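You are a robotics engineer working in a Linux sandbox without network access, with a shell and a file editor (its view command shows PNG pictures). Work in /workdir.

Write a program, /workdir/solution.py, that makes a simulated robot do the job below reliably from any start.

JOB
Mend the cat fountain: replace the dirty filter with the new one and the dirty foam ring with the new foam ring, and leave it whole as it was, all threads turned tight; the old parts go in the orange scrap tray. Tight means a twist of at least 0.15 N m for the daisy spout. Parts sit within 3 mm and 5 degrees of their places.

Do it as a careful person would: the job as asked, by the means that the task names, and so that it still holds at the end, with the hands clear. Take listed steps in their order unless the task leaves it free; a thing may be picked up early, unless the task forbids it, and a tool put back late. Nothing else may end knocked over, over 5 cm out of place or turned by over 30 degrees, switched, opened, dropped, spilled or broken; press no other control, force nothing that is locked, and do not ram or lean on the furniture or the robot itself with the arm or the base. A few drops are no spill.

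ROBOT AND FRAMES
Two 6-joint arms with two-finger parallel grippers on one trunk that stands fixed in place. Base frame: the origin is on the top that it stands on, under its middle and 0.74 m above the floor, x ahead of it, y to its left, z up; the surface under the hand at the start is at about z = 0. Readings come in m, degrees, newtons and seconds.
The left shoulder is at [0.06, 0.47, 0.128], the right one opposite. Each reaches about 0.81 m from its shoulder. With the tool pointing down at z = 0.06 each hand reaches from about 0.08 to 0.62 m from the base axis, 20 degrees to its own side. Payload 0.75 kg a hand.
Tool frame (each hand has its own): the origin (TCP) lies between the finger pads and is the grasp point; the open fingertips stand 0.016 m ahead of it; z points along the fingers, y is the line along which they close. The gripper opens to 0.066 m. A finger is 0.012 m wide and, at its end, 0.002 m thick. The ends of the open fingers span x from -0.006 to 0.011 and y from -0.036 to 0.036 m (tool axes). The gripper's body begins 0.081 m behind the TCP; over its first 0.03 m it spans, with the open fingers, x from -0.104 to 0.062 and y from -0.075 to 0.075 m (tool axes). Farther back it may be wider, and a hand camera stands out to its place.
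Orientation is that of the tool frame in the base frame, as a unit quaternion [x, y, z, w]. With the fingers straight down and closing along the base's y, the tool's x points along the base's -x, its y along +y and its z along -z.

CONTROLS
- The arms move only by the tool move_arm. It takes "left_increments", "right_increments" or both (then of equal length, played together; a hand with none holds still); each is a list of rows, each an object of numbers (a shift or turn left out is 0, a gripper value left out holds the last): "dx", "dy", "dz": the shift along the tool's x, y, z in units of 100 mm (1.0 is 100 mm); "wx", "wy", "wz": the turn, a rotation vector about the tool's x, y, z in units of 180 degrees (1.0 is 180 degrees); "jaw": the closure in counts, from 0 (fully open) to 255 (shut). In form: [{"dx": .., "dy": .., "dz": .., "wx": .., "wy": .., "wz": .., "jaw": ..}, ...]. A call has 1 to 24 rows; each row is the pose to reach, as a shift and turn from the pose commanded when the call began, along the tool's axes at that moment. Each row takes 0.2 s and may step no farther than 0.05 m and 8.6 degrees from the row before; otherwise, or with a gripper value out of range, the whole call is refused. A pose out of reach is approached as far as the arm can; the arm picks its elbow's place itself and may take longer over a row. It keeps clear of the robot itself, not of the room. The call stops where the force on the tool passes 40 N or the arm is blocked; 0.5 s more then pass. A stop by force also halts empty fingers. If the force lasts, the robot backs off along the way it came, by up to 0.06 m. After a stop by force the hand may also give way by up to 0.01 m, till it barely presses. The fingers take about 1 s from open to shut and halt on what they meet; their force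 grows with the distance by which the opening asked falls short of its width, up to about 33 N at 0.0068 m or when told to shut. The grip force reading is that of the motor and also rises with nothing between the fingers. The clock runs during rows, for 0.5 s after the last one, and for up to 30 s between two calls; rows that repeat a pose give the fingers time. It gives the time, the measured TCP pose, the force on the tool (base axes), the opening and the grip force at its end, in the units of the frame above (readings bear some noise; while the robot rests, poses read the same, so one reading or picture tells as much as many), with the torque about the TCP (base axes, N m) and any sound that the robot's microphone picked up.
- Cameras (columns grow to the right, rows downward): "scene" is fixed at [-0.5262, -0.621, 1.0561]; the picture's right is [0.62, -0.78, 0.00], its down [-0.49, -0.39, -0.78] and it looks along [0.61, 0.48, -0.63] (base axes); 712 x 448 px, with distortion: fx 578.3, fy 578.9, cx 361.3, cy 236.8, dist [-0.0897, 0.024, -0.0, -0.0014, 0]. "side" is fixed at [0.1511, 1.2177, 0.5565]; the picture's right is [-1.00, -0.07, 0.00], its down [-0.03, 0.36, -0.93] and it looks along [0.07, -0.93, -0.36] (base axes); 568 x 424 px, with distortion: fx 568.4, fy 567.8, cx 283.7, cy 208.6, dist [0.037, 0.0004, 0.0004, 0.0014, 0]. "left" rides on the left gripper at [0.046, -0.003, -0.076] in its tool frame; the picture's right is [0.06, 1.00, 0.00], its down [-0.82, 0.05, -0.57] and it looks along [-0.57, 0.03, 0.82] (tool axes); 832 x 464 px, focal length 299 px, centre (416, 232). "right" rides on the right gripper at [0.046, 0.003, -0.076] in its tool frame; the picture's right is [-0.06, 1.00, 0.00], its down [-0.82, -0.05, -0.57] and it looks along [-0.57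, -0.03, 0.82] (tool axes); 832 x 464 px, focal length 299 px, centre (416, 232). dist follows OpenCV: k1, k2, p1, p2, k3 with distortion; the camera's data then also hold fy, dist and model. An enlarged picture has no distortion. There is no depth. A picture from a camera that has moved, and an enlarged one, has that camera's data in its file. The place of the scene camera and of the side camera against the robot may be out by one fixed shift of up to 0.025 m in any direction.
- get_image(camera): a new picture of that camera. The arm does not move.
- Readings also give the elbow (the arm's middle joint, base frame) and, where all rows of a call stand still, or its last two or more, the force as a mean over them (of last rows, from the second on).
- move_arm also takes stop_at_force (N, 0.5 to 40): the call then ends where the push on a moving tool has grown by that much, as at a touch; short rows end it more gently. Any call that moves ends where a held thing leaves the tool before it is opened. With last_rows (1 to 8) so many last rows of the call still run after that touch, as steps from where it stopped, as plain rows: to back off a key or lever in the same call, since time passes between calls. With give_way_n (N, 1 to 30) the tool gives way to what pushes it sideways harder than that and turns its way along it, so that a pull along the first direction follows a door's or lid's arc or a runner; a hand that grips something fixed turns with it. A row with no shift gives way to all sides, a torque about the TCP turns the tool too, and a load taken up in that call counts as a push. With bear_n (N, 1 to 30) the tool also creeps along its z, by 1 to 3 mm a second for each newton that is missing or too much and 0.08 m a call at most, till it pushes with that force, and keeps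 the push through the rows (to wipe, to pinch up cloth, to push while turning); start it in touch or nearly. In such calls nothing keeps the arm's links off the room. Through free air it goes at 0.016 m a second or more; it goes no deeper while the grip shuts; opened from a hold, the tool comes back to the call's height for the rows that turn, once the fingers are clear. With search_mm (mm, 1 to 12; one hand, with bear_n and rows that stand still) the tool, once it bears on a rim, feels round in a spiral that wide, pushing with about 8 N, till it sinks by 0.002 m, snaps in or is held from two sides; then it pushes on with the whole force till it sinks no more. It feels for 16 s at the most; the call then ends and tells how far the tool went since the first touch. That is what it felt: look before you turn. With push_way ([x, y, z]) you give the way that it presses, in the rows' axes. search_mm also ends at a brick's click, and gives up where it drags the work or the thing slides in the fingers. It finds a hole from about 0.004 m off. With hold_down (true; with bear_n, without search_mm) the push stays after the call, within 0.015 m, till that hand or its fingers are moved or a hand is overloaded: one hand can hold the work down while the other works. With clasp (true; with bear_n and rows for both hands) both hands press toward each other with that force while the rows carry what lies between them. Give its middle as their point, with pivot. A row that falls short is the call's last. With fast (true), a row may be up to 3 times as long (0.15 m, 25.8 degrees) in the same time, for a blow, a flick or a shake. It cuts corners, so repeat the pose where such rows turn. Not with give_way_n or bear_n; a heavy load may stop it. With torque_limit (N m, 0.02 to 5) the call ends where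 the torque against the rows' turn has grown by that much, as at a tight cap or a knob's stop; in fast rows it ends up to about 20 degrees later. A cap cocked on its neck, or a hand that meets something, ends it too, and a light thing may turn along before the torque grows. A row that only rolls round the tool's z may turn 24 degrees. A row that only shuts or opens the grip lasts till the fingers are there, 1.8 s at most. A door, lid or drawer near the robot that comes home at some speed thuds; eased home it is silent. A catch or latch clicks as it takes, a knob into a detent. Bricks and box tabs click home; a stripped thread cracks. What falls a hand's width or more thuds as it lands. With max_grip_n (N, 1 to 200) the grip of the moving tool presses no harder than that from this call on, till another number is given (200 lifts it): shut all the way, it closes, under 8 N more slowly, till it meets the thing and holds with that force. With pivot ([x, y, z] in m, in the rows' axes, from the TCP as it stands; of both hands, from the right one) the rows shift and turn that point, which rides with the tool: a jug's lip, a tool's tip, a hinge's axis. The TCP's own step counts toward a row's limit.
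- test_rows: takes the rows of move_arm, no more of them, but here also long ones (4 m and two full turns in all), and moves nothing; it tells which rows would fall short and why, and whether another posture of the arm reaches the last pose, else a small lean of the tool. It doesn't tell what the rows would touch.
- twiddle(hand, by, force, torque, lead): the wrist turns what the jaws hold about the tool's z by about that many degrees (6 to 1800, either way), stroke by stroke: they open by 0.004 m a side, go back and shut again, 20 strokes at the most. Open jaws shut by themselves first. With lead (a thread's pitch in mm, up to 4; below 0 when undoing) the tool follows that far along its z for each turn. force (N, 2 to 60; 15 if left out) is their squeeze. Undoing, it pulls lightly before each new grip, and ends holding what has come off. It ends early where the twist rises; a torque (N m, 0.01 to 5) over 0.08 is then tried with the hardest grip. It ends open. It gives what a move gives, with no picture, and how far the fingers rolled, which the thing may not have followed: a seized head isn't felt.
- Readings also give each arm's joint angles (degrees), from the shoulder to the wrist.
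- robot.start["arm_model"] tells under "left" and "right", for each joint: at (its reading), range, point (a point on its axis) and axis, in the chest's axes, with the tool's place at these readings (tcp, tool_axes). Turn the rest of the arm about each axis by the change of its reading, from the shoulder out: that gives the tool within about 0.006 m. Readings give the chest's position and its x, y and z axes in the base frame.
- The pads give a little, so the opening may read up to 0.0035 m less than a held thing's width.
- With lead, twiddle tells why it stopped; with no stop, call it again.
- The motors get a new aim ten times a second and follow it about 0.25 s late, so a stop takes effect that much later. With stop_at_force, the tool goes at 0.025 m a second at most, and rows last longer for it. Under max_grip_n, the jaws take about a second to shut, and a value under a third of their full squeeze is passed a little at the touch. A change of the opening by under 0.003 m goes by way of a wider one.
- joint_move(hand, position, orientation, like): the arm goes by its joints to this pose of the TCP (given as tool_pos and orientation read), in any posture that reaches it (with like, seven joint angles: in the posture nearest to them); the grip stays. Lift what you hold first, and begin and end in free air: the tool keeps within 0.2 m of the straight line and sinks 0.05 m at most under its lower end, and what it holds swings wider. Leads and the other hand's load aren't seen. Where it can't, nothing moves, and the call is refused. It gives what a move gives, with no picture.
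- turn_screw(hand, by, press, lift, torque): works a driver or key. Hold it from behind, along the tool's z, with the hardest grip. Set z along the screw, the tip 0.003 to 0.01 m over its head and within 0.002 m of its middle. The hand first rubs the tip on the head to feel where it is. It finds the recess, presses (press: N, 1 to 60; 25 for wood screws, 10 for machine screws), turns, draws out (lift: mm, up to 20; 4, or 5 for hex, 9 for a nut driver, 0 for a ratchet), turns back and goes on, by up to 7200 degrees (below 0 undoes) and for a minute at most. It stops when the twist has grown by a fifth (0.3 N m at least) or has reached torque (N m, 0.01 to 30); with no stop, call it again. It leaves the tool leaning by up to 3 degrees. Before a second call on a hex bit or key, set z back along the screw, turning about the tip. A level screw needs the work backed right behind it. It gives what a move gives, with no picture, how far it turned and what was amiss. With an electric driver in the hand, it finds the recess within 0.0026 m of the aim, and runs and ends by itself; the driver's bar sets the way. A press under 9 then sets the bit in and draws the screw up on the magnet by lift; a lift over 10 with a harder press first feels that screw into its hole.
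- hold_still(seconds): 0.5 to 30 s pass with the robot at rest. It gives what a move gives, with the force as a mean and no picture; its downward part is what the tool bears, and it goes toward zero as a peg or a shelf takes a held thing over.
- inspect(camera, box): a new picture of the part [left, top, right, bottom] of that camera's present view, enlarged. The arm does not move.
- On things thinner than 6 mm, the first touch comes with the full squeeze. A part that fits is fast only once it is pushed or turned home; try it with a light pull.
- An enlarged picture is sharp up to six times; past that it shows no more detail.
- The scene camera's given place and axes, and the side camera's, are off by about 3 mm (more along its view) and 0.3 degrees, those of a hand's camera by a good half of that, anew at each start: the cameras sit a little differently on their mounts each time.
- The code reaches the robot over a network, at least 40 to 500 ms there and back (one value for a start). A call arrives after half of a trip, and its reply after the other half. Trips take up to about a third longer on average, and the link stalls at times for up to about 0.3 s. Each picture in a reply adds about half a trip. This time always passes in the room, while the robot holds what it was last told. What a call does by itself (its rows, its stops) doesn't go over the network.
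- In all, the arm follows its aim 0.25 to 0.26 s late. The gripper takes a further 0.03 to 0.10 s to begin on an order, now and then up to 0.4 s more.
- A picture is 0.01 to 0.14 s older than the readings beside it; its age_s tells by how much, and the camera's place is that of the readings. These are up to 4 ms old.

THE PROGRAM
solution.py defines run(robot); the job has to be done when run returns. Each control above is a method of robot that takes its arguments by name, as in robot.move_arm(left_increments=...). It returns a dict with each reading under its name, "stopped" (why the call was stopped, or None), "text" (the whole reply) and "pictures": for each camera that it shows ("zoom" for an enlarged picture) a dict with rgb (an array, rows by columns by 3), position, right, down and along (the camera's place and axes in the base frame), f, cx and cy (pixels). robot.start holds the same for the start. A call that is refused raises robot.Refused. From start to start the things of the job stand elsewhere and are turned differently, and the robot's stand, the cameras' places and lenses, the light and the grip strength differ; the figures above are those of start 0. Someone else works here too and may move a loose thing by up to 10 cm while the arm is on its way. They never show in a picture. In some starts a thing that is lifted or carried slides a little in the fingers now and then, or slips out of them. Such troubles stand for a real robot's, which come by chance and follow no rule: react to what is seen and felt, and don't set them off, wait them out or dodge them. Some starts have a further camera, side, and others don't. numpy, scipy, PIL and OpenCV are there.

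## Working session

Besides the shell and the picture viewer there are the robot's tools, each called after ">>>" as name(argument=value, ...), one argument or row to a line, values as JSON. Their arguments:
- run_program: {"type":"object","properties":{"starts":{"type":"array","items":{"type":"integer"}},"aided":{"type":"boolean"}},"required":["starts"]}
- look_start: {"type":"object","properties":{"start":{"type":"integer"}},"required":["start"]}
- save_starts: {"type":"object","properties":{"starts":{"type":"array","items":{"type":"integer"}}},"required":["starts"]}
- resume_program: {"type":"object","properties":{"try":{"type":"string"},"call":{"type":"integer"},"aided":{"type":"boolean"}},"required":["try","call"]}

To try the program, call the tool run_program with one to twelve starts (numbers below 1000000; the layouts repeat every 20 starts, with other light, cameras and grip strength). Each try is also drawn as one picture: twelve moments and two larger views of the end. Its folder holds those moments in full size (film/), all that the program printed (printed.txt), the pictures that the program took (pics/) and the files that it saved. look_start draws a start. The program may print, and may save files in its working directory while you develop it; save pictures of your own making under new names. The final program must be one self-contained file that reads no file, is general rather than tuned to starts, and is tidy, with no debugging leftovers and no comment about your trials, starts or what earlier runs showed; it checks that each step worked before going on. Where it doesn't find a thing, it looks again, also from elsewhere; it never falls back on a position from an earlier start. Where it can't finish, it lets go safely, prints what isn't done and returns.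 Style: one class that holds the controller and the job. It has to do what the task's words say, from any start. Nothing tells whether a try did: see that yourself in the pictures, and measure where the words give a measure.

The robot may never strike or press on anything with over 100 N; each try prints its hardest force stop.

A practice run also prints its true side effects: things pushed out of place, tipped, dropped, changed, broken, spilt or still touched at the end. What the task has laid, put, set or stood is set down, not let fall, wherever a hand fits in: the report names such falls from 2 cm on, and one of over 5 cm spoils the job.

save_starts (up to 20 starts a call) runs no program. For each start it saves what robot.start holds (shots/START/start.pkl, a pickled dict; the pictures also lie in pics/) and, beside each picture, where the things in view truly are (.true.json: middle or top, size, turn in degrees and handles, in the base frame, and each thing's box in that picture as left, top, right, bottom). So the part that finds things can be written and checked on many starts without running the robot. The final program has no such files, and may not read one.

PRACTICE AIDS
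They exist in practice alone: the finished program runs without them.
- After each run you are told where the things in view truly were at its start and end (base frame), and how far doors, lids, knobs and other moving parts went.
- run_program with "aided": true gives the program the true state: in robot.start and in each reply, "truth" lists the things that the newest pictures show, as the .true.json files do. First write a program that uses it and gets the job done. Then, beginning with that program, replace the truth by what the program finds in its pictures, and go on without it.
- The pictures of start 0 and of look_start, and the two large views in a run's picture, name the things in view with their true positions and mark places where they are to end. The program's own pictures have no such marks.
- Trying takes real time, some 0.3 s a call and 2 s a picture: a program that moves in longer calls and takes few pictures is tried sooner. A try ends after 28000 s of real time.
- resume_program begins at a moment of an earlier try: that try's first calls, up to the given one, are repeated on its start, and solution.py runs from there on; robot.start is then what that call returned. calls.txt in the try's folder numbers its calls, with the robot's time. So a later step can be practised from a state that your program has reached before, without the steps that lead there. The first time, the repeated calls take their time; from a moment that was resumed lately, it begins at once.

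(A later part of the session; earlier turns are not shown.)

>>> run_program(
  starts=[12,13,6],
  aided=true,
)

```text
start 12: the program ran to its end; ended at 192 s after 106 calls; force stops 0; side effects: none; picture: runs/018_start12/film.png
truly, at the start (base frame, m): cat fountain middle [0.309, 0.245, 0.047], turned -52.0 degrees; new filter middle [0.25, 0.352, 0.007], turned -96.0 degrees; drinking dish middle [0.309, 0.245, 0.084], turned -52.0 degrees; daisy spout middle [0.309, 0.245, 0.111], turned -52.0 degrees; orange scrap tray top [0.31, -0.21, 0.004], turned -90.0 degrees; watering can middle [0.69, -0.41, 0.106], turned -90.0 degrees; orange scrap tray middle [0.31, -0.21, 0.013], turned -90.0 degrees
truly, at the end (base frame, m): cat fountain middle [0.309, 0.245, 0.047], turned -52.0 degrees; new filter middle [0.25, 0.352, 0.007], turned -96.0 degrees; drinking dish middle [0.309, 0.245, 0.084], turned -52.0 degrees; daisy spout middle [0.309, 0.245, 0.111], turned -52.0 degrees; orange scrap tray top [0.31, -0.21, 0.004], turned -90.0 degrees; leaflet middle [0.602, 0.185, 0.133], turned -96.0 degrees; orange scrap tray middle [0.31, -0.21, 0.013], turned -90.0 degrees

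start 13: the program crashed; ended at 290 s after 158 calls; force stops 0; side effects: none; picture: runs/018_start13/film.png
truly, at the start (base frame, m): cat fountain middle [0.084, 0.247, 0.047], turned -83.0 degrees; new foam ring middle [0.282, 0.007, 0.009], turned -7.0 degrees; new filter middle [0.134, 0.297, 0.015], turned -58.0 degrees; drinking dish middle [0.084, 0.247, 0.084], turned -83.0 degrees; daisy spout middle [0.084, 0.247, 0.111], turned -83.0 degrees; orange scrap tray top [0.228, -0.109, 0.004], turned -117.0 degrees; watering can middle [0.54, -0.51, 0.106], turned -90.0 degrees; small scrubbing brush middle [0.529, 0.453, 0.042], turned -75.0 degrees; orange scrap tray middle [0.228, -0.109, 0.013], turned -117.0 degrees; leaflet middle [0.48, 0.031, 0.133], turned -99.0 degrees
truly, at the end (base frame, m): cat fountain middle [0.084, 0.247, 0.047], turned -83.0 degrees; new foam ring middle [0.282, 0.007, 0.009], turned -7.0 degrees; new filter middle [0.134, 0.297, 0.015], turned -58.0 degrees; drinking dish middle [0.084, 0.247, 0.084], turned -83.0 degrees; daisy spout middle [0.084, 0.247, 0.111], turned -83.0 degrees; orange scrap tray top [0.228, -0.109, 0.004], turned -117.0 degrees; watering can middle [0.54, -0.51, 0.106], turned -90.0 degrees
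Traceback (most recent call last):
  File "solution.py", line 1005, in run
    s.survey(); s.checkpoint()
    ~~~~~~~~^^
  File "solution.py", line 559, in survey
    raise Trouble("the arms cannot be calibrated")
<run_path>.Trouble: the arms cannot be calibrated

start 6: the program ran to its end; ended at 178 s after 108 calls; force stops 0; side effects: none; picture: runs/018_start6/film.png
truly, at the start (base frame, m): cat fountain middle [0.195, 0.025, 0.047], turned -37.0 degrees; new foam ring middle [0.126, 0.18, 0.009], turned -112.0 degrees; new filter middle [0.156, 0.236, 0.007], turned -89.0 degrees; drinking dish middle [0.195, 0.025, 0.084], turned -37.0 degrees; daisy spout middle [0.195, 0.025, 0.111], turned -37.0 degrees; orange scrap tray top [0.21, -0.26, 0.004], turned -90.0 degrees; leaflet middle [0.486, -0.015, 0.133], turned -77.0 degrees; orange scrap tray middle [0.21, -0.26, 0.013], turned -90.0 degrees
truly, at the end (base frame, m): cat fountain middle [0.195, 0.025, 0.047], turned -37.0 degrees; new foam ring middle [0.126, 0.18, 0.009], turned -112.0 degrees; new filter middle [0.156, 0.236, 0.007], turned -89.0 degrees; drinking dish middle [0.195, 0.025, 0.084], turned -37.0 degrees; daisy spout middle [0.195, 0.025, 0.111], turned -37.0 degrees; orange scrap tray top [0.21, -0.26, 0.004], turned -90.0 degrees; leaflet middle [0.486, -0.015, 0.133], turned -77.0 degrees; orange scrap tray middle [0.21, -0.26, 0.013], turned -90.0 degrees; watering can middle [0.59, -0.46, 0.106], turned -90.0 degrees; small scrubbing brush middle [0.579, 0.503, 0.042], turned -75.0 degrees
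solution.py:387: RuntimeWarning: invalid value encountered in scalar divide
  spots.append([(weight * columns).sum() / weight.sum(), (weight * rows).sum() / weight.sum()])
```

```bash
cd /workdir/dev; ls; wc -l k_*.py; cat k_head.py k_kin.py
```

```text
__pycache__
a1.py
a2.py
a3.py
a4.py
a5.py
a6.py
a7.py
a8.py
an.py
b1.py
b2.py
b3.py
c1.py
c2.py
c3.py
c4.py
c5.py
c6.py
c7.py
c8.py
c9.py
cal.pkl
core.py
dbg.py
e1.py
e2.py
k_cal.py
k_cal_v1.py
k_head.py
k_kin.py
k_kin_old.py
k_kin_v2.py
k_map.py
k_see.py
lg.sh
lib0.py
mk.sh
mkx.sh
off.py
prof.py
sheet.py
vl.py
x.py
x1.py
x10.py
x11.py
x12.py
x2.py
x3.py
x4.py
x5.py
x6.py
x7.py
x8.py
x9.py
xlib.py
  197 k_cal.py
  178 k_cal_v1.py
   81 k_head.py
  242 k_kin.py
  205 k_kin_old.py
  202 k_kin_v2.py
  261 k_map.py
  219 k_see.py
 1585 total
"""Mend the cat fountain: change its filter and foam ring and close it up again."""
from types import SimpleNamespace

import cv2
import numpy as np
from scipy.ndimage import distance_transform_edt, map_coordinates
from scipy.optimize import least_squares
from scipy.spatial.transform import Rotation

HANDS = ("left", "right")
JOINTS = [0, 1, 3, 4, 5, 6]
UP = np.array([0.0, 0.0, 1.0])
DEG = np.pi / 180

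# Half the play that friction leaves in each joint, from the shoulder out.
PLAY = np.array([0.14, 0.85, 0.4, 0.13, 0.3, 0.15]) * DEG
OPEN = 0.066
TIP = 0.016

# The ring of dashes on the dish, and the views of it that calibrate an arm: side, back, height, pitch, roll.
DASH_STEP, DASH_R, DASH_Z = 15 * DEG, 0.0803, 0.0098
CALIBRATION_VIEWS = [(0, 0.09, 0.24, 0, 0), (-35, 0.11, 0.21, -8, 8), (-70, 0.05, 0.2, 5, -8), (-20, 0.02, 0.2, 14, 0),
                     (10, 0.16, 0.19, -14, -8), (35, 0.1, 0.25, 0, 8), (70, 0.06, 0.19, 0, 8), (40, 0.02, 0.21, 14, -8),
                     (0, 0.07, 0.18, 0, 0)]

THREAD_LEAD, WRIST_END, TWIST = 0.003, 165 * DEG, 0.25
TRAY_HALF, TRAY_RIM, TRAY_FLOOR = np.array([0.085, 0.06]), 0.025, 0.004
# The map of the room round the robot: its lowest corner, its cell and its count of cells.
MAP_CORNER, MAP_CELL, MAP_SHAPE = np.array([-0.15, -0.8, 0.0]), np.array([0.01, 0.01, 0.02]), (91, 161, 17)

BOWL, DISH, CAGE, SPOUT = "bowl", "drinking dish", "cage", "daisy spout"
OLD_FILTER, OLD_FOAM, NEW_FILTER, NEW_FOAM = "dirty filter", "dirty foam ring", "new filter", "new foam ring"

# The parts are round. In mm from a part's foot: its profile (radius, height; anticlockwise), the circles on it
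# that always show as edges, and the ring (inner and outer radius, height) on which its colour is read.
FILTER = dict(profile=[(8.6, 0), (26.9, 0), (28, 1.1), (28, 12.9), (26.9, 14), (8.6, 14), (7.8, 13.2), (7.8, 0.8)],
              marks=[(7.8, 13.2)], face=(11, 25, 14), seat=0.048, grip=0.019, width=0.056, force=15)
FOAM = dict(profile=[(8.6, 0), (24.2, 0), (26, 1.8), (26, 16.2), (24.2, 18), (8.6, 18), (7.8, 17.2), (7.8, 0.8)],
            marks=[(7.8, 17.2)], face=(11, 22, 18), seat=0.030, grip=0.021, width=0.052, force=15)
PARTS = {
    BOWL: dict(profile=[(0, 0), (85, 0), (93, 10), (95, 30), (95, 68), (94.3, 69.8), (93, 71.4), (91.3, 71.4), (90.5, 69.6),
                        (88, 16), (80, 8), (31, 8), (31, 30), (7, 30), (7, 80), (6, 80), (6, 92.7), (4.7, 94), (0, 94)],
               marks=[], face=(91.5, 93, 71.4), zone=(80, 99, 60), colour=(-0.26, 0.04)),
    DISH: dict(profile=[(10.5, 0), (88, 0), (96.3, 8), (96.3, 18), (92, 18), (88, 10), (19, 10), (19, 40), (10.5, 40)],
               marks=[], face=(30, 70, 10), seat=0.064, grip=0.038, width=0.038, force=33, colour=(0, 0)),
    CAGE: dict(profile=[(29.5, 0), (32, 0), (32, 28), (31.2, 29.2), (14, 30), (14, 42.8), (13, 44), (8.4, 44), (7.6, 43.2),
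                        (7.6, 27.5)],
               marks=[(7.6, 43.2), (31.2, 29.2)], face=(18, 29, 29.5), seat=0.035, grip=0.049, width=0.028, force=25,
               colour=(-0.05, 0.06)),
    SPOUT: dict(profile=[(6, 0), (9, 0), (9, 40), (28, 46.7), (28, 54), (11, 52), (11.2, 54), (9.7, 56.6), (3, 58.6), (3, 30), (6, 30)],
                marks=[(3, 58.6), (11, 52)], face=(4.5, 9, 57.5), zone=(0, 12, 53), seat=0.082, grip=0.054, width=0.053,
                force=20, colour=(0.2, -1.3)),
    OLD_FILTER: dict(FILTER, colour=(0.0, -0.2)),
    NEW_FILTER: dict(FILTER, colour=(0, 0)),
    OLD_FOAM: dict(FOAM, colour=(0.14, -0.35)),
    NEW_FOAM: dict(FOAM, colour=(-0.8, 0.43)),
}

# A finger's sections in tool axes: z, least x, greatest x, thickness.
FINGER = np.array([(0.016, -0.004, 0.009, 0.002), (0.0, -0.009, 0.013, 0.008), (-0.025, -0.017, 0.02, 0.017),
                   (-0.05, -0.027, 0.028, 0.027), (-0.075, -0.027, 0.028, 0.04)])
# Rail, camera and bracket as boxes in tool axes.
HAND_BOXES = [((-0.025, -0.076, -0.11), (0.025, 0.076, -0.076)), ((0.02, -0.022, -0.11), (0.063, 0.022, -0.068)),
              ((-0.105, -0.04, -0.15), (-0.02, 0.04, -0.1))]


class Trouble(Exception):
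    """A step did not work."""


class FountainJob:
    def __init__(self, robot):
        self.robot = robot
        self.state = robot.start
        self.arms = {hand: self.new_arm(hand) for hand in HANDS}
        self.parts = {name: self.new_part(**facts) for name, facts in PARTS.items()}
        self.poses = {}
        self.stack = [OLD_FOAM, OLD_FILTER, CAGE, DISH, SPOUT]
        self.main = self.tray = self.room = None
        self.spots = {}

    # ---------------------------------------------------------------- kinematics

    @staticmethod
    def turn(vector):
        return cv2.Rodrigues(np.asarray(vector, float))[0]

    @staticmethod
    def turn_of(matrix):
        return Rotation.from_matrix(matrix).as_rotvec()

    @staticmethod
    def heading(angle):
        return np.array([np.cos(angle), np.sin(angle)])

    @staticmethod
    def angle_of(vector):
        return np.arctan2(vector[1], vector[0])

    @staticmethod
    def wrap(angle):
        return (angle + np.pi) % (2 * np.pi) - np.pi

    def downward(self, yaw, pitch=0.0, roll=0.0):
        """Tool axes with the fingers down and the camera facing yaw; pitch > 0 makes it look more steeply down."""
        return self.turn(UP * yaw) @ np.diag([-1.0, 1.0, -1.0]) @ self.turn([0, pitch, 0]) @ self.turn([roll, 0, 0])

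    @staticmethod
    def compose(pose, inner):
        return pose[0] + pose[1] @ inner[0], pose[1] @ inner[1]

    @staticmethod
    def inverse(pose):
        return -pose[1].T @ pose[0], pose[1].T

    def aligned(self, axes, direction):
        """These axes, leaned the shortest way so that their z points along direction."""
        hinge = np.cross(axes[:, 2], direction)
        sine = np.linalg.norm(hinge)
        return self.turn(hinge * np.arctan2(sine, axes[:, 2] @ direction) / max(sine, 1e-9)) @ axes

    @staticmethod
    def lean_of(pose):
        return np.arccos(min(1.0, abs(pose[1][2, 2])))

    def new_arm(self, hand):
        model, picture = self.state["arm_model"][hand], self.state["pictures"][hand]
        chest = np.array(self.state["chest position"])
        at, axes = np.array(model["at"])[JOINTS] * DEG, np.array(model["axis"])[JOINTS]
        tcp, points = np.array(model["tcp"]) + chest, np.array(model["point"])[JOINTS] + chest
        tool = Rotation.from_matrix(np.array(model["tool_axes"]).T).as_matrix()
        return SimpleNamespace(
            at=at, limits=np.array(model["range"])[JOINTS] * DEG, axes=axes / np.linalg.norm(axes, axis=1)[:, None],
            points=points, shoulder=points[1, :2], tcp=tcp, tool=tool, clockwise=np.sign(axes[5] @ tool[:, 2]),
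            mount=(tool.T @ (picture["position"] - tcp), self.picture_axes(picture) @ tool),
            offsets=np.zeros(6), mount_error=np.zeros(6), balance=np.ones(3, np.float32),
            command=at, bias=np.zeros(6), play=PLAY, holds=None, in_hand=None, parked=False)

    def chain(self, hand, q):
        """Tool place and axes, and each joint's axis and a point on it, at joint angles q."""
        arm = self.arms[hand]
        rotation, shift = np.eye(3), np.zeros(3)
        axes, points = np.empty((6, 3)), np.empty((6, 3))
        for i in range(6):
            axes[i], points[i] = rotation @ arm.axes[i], rotation @ arm.points[i] + shift
            rotation = rotation @ self.turn(arm.axes[i] * (q[i] - arm.at[i]))
            shift = points[i] - rotation @ arm.points[i]
        return rotation @ arm.tcp + shift, rotation @ arm.tool, axes, points

    def solve(self, hand, place, tool, q=None):
        """Joint angles that give this tool pose, or None."""
        arm = self.arms[hand]
        if q is None:
            q = np.array([self.angle_of(place[:2] - arm.shoulder) * arm.axes[0, 2], 0, 90 * DEG, 0, 90 * DEG, 0])
            _, have, axes, _ = self.chain(hand, q)
            q[5] = np.arctan2(np.cross(have[:, 1], tool[:, 1]) @ axes[5], have[:, 1] @ tool[:, 1])
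        for _ in range(30):
            at, have, axes, points = self.chain(hand, q)
            miss = np.r_[place - at, cv2.Rodrigues(tool @ have.T)[0].ravel()]
            if np.abs(miss).max() < 2e-5:
                return q
            jacobian = np.vstack([np.cross(axes, at - points).T, axes.T])
            step = np.linalg.solve(jacobian.T @ jacobian + 1e-7 * np.eye(6), jacobian.T @ miss)
            q = q + step * min(1.0, 0.5 / np.abs(step).max())
        return None

    def joints_for(self, hand, place, tool, near=None, spare=2 * DEG):
        """Motor angles that truly put the tool there, or None where it is out of reach."""
        arm = self.arms[hand]
        q = self.solve(hand, np.asarray(place, float), tool, None if near is None else near + arm.offsets)
        if q is None:
            return None
        q = q - arm.offsets
        inside = (q > arm.limits[:, 0] + spare).all() and (q < arm.limits[:, 1] - spare).all()
        return q if inside and q[2] > 10 * DEG + spare and abs(q[3]) < 80 * DEG else None

    def joints(self, hand):
        """Motor angles now; the pose reading gives them more finely than their own readings."""
        rough = np.array(self.state[hand + "_joint angles"])[JOINTS] * DEG
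        tool = Rotation.from_quat(self.state[hand + "_orientation"]).as_matrix()
        fine = self.solve(hand, np.array(self.state[hand + "_tool_pos"]), tool, rough)
        return fine if fine is not None and np.abs(fine - rough).max() < DEG else rough

    def pose(self, hand):
        """Where the tool truly is."""
        return self.chain(hand, self.joints(hand) + self.arms[hand].offsets)[:2]

    def yaw(self, hand):
        return self.angle_of(self.pose(hand)[1][:, 1]) - np.pi / 2

    def wrist(self, hand):
        """The wrist's angle, clockwise from above; 0 is the middle of its range."""
        return self.joints(hand)[5] * self.arms[hand].clockwise

    def bearing(self, hand, place):
        return self.angle_of(np.asarray(place)[:2] - self.arms[hand].shoulder)

    def gap(self, hand):
        return self.state[hand + "_finger_gap"]

    # ---------------------------------------------------------------- motion

    def call(self, control, **arguments):
        reply = getattr(self.robot, control)(**arguments)
        if "left_tool_pos" in reply:
            self.state = reply
        return reply

    def send(self, hand, commands, **options):
        """Play these motor commands as rows. Gives the reason for a stop, if any."""
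        arm = self.arms[hand]
        steps, last = [], arm.command
        for command in commands:
            (a, a_axes), (b, b_axes) = self.chain(hand, last)[:2], self.chain(hand, command)[:2]
            turn = self.turn_of(a_axes.T @ b_axes)
            rolls_only = np.linalg.norm(b - a) < 1e-5 and np.linalg.norm(turn[:2]) < 1e-4
            count = 1 + int(max(np.linalg.norm(b - a) / 0.047, np.linalg.norm(turn) / ((23 if rolls_only else 8.2) * DEG)))
            steps += list(np.linspace(last, command, count + 1)[1:])
            last = command
        while steps:
            count = int(np.argmax(np.abs(np.array(steps[:24]) - arm.command)[:, [0, 5]].sum(1) > 170 * DEG)) or len(steps[:24])
            place, tool = self.chain(hand, arm.command)[:2]
            rows = []
            for command in steps[:count]:
                to, axes = self.chain(hand, command)[:2]
                values = np.r_[tool.T @ (to - place) * 10, self.turn_of(tool.T @ axes) / np.pi].round(7)
                rows.append(dict(zip(("dx", "dy", "dz", "wx", "wy", "wz"), values.tolist())))
            stopped = self.call("move_arm", **{hand + "_increments": rows}, **options)["stopped"]
            if stopped:
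                arm.command = self.joints(hand)
                return stopped
            arm.command, steps = steps[count - 1], steps[count:]
        return None

    def drive(self, hand, path, fade=0):
        """Drive the motors along a path, each led by its play. With fade they end in a dying sway,
        which leaves them at rest in the middle of the play."""
        arm = self.arms[hand]
        ways = np.clip(np.diff([self.joints(hand), *path], axis=0) / (0.02 * DEG), -1, 1)
        sways = np.r_[np.linspace(2.4, 0.6, fade) * (-1.0) ** np.arange(fade), 0] if fade else []
        stopped = self.send(hand, [q + arm.bias + way * arm.play for q, way in zip(path, ways)]
                            + [path[-1] + arm.bias + sway * PLAY for sway in sways])
        if stopped:
            raise Trouble(f"the {hand} hand met something ({stopped})")

    def line(self, hand, place, tool, step, swing=False, eased=True):
        """Motor angles along a straight line to the pose, or (swing) along an arc round the shoulder."""
        arm, q = self.arms[hand], self.joints(hand)
        start, start_tool = self.pose(hand)
        sweep = self.wrap(self.bearing(hand, place) - self.bearing(hand, start)) if swing else 0.0
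        centre, back = np.r_[arm.shoulder, 0], self.turn(-UP * sweep)
        end, end_tool = centre + back @ (place - centre), back @ tool
        goal = self.joints_for(hand, place, tool, spare=0)
        if goal is None:
            raise Trouble(f"a pose is out of the {hand} arm's reach")
        spin = (goal[5] - q[5]) * arm.clockwise
        rest = self.turn_of((start_tool @ self.turn(UP * spin)).T @ end_tool)
        radius = max(np.linalg.norm(p[:2] - arm.shoulder) for p in (start, place))
        length = np.hypot(np.linalg.norm(end - start), sweep * radius)
        angle = max(abs(spin + rest[2] - sweep), abs(sweep) / 2) + np.linalg.norm(rest[:2])
        count = int(np.ceil(max(length / step, angle / (6.5 * DEG), 1)))
        pace = np.r_[0.4, np.ones(count - 1), 0.45, 0.15] if eased and count > 2 else np.ones(count)
        path = []
        for s in np.cumsum(pace) / pace.sum():
            round_z = self.turn(UP * sweep * s)
            q = self.joints_for(hand, centre + round_z @ (start + s * (end - start) - centre),
                                round_z @ start_tool @ self.turn(UP * spin * s) @ self.turn(rest * s), q, spare=-DEG)
            if q is None:
                raise Trouble(f"a path leaves the {hand} arm's reach")
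            path.append(q)
        return path

    def move(self, hand, place, tool, step=0.03, swing=False):
        self.drive(hand, self.line(hand, place, tool, step, swing))

    def settle(self, hand, place, tool, within=0.0008, path=None):
        """Go to a pose in free air and trim the motors' sag until the readings agree with it."""
        arm = self.arms[hand]
        path = path or self.line(hand, place, tool, 0.02)
        for _ in range(4):
            self.drive(hand, path, fade=6)
            miss, path = path[-1] - self.joints(hand), path[-1:]
            arm.bias = arm.bias + 0.8 * miss
            if np.linalg.norm((place - self.pose(hand)[0]) * [1, 1, 0.3]) < within and np.abs(miss).max() < 0.7 * DEG:
                break

    def glide(self, hand, place, tool, stride=0.015, pace=0.004):
        """Go straight up or down in strides, each corrected by what the last one missed.
        Gives False where something holds the hand back on its way down."""
        arm = self.arms[hand]
        path = self.line(hand, place, tool, min(pace, stride), eased=False)
        down = place[2] < self.pose(hand)[0][2]
        for part in np.array_split(path, int(np.ceil(len(path) * min(pace / stride, 1)))):
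            way = np.clip((part[-1] - self.joints(hand)) / (0.1 * DEG), -1, 1)
            self.drive(hand, part)
            miss = part[-1] - self.joints(hand)
            if down and self.pose(hand)[0][2] - self.chain(hand, part[-1] + arm.offsets)[0][2] > 0.003:
                return False
            arm.play = np.clip(arm.play + 0.4 * miss * way, 0.5 * PLAY, 1.6 * PLAY)
            arm.bias = arm.bias + 0.4 * miss
        return True

    def sinking(self, hand):
        """The motors' turn for each metre that the tool goes straight down."""
        place, _, axes, points = self.chain(hand, self.joints(hand) + self.arms[hand].offsets)
        return np.linalg.solve(np.vstack([np.cross(axes, place - points).T, axes.T]), np.r_[-UP, 0, 0, 0])

    def bear(self, hand, depth=0.0):
        """Let the arm rest where it is, or make it bear down as if to go this much deeper."""
        arm, sinking = self.arms[hand], self.sinking(hand)
        push = sinking * depth + arm.play * np.clip(sinking, -1, 1) * (depth > 0)
        self.send(hand, [np.r_[(self.joints(hand) + arm.bias + push)[:5], arm.command[5]]])

    def roll(self, hand, angle, lead=0.0, step=20 * DEG, **options):
        """Turn the wrist, clockwise from above, sinking by lead for each full turn. Gives the reason for a stop, if any."""
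        arm = self.arms[hand]
        turn = (np.eye(6)[5] * arm.clockwise + self.sinking(hand) * lead / (2 * np.pi)) * angle
        return self.send(hand, np.linspace(arm.command, arm.command + turn, int(np.ceil(abs(angle) / step)) + 1)[1:], **options)

    def set_fingers(self, hand, opening, force=200):
        jaw = int(round(255 * np.clip(1 - opening / OPEN, 0, 1)))
        self.call("move_arm", **{hand + "_increments": [{"jaw": jaw}] * 2}, max_grip_n=force)
```

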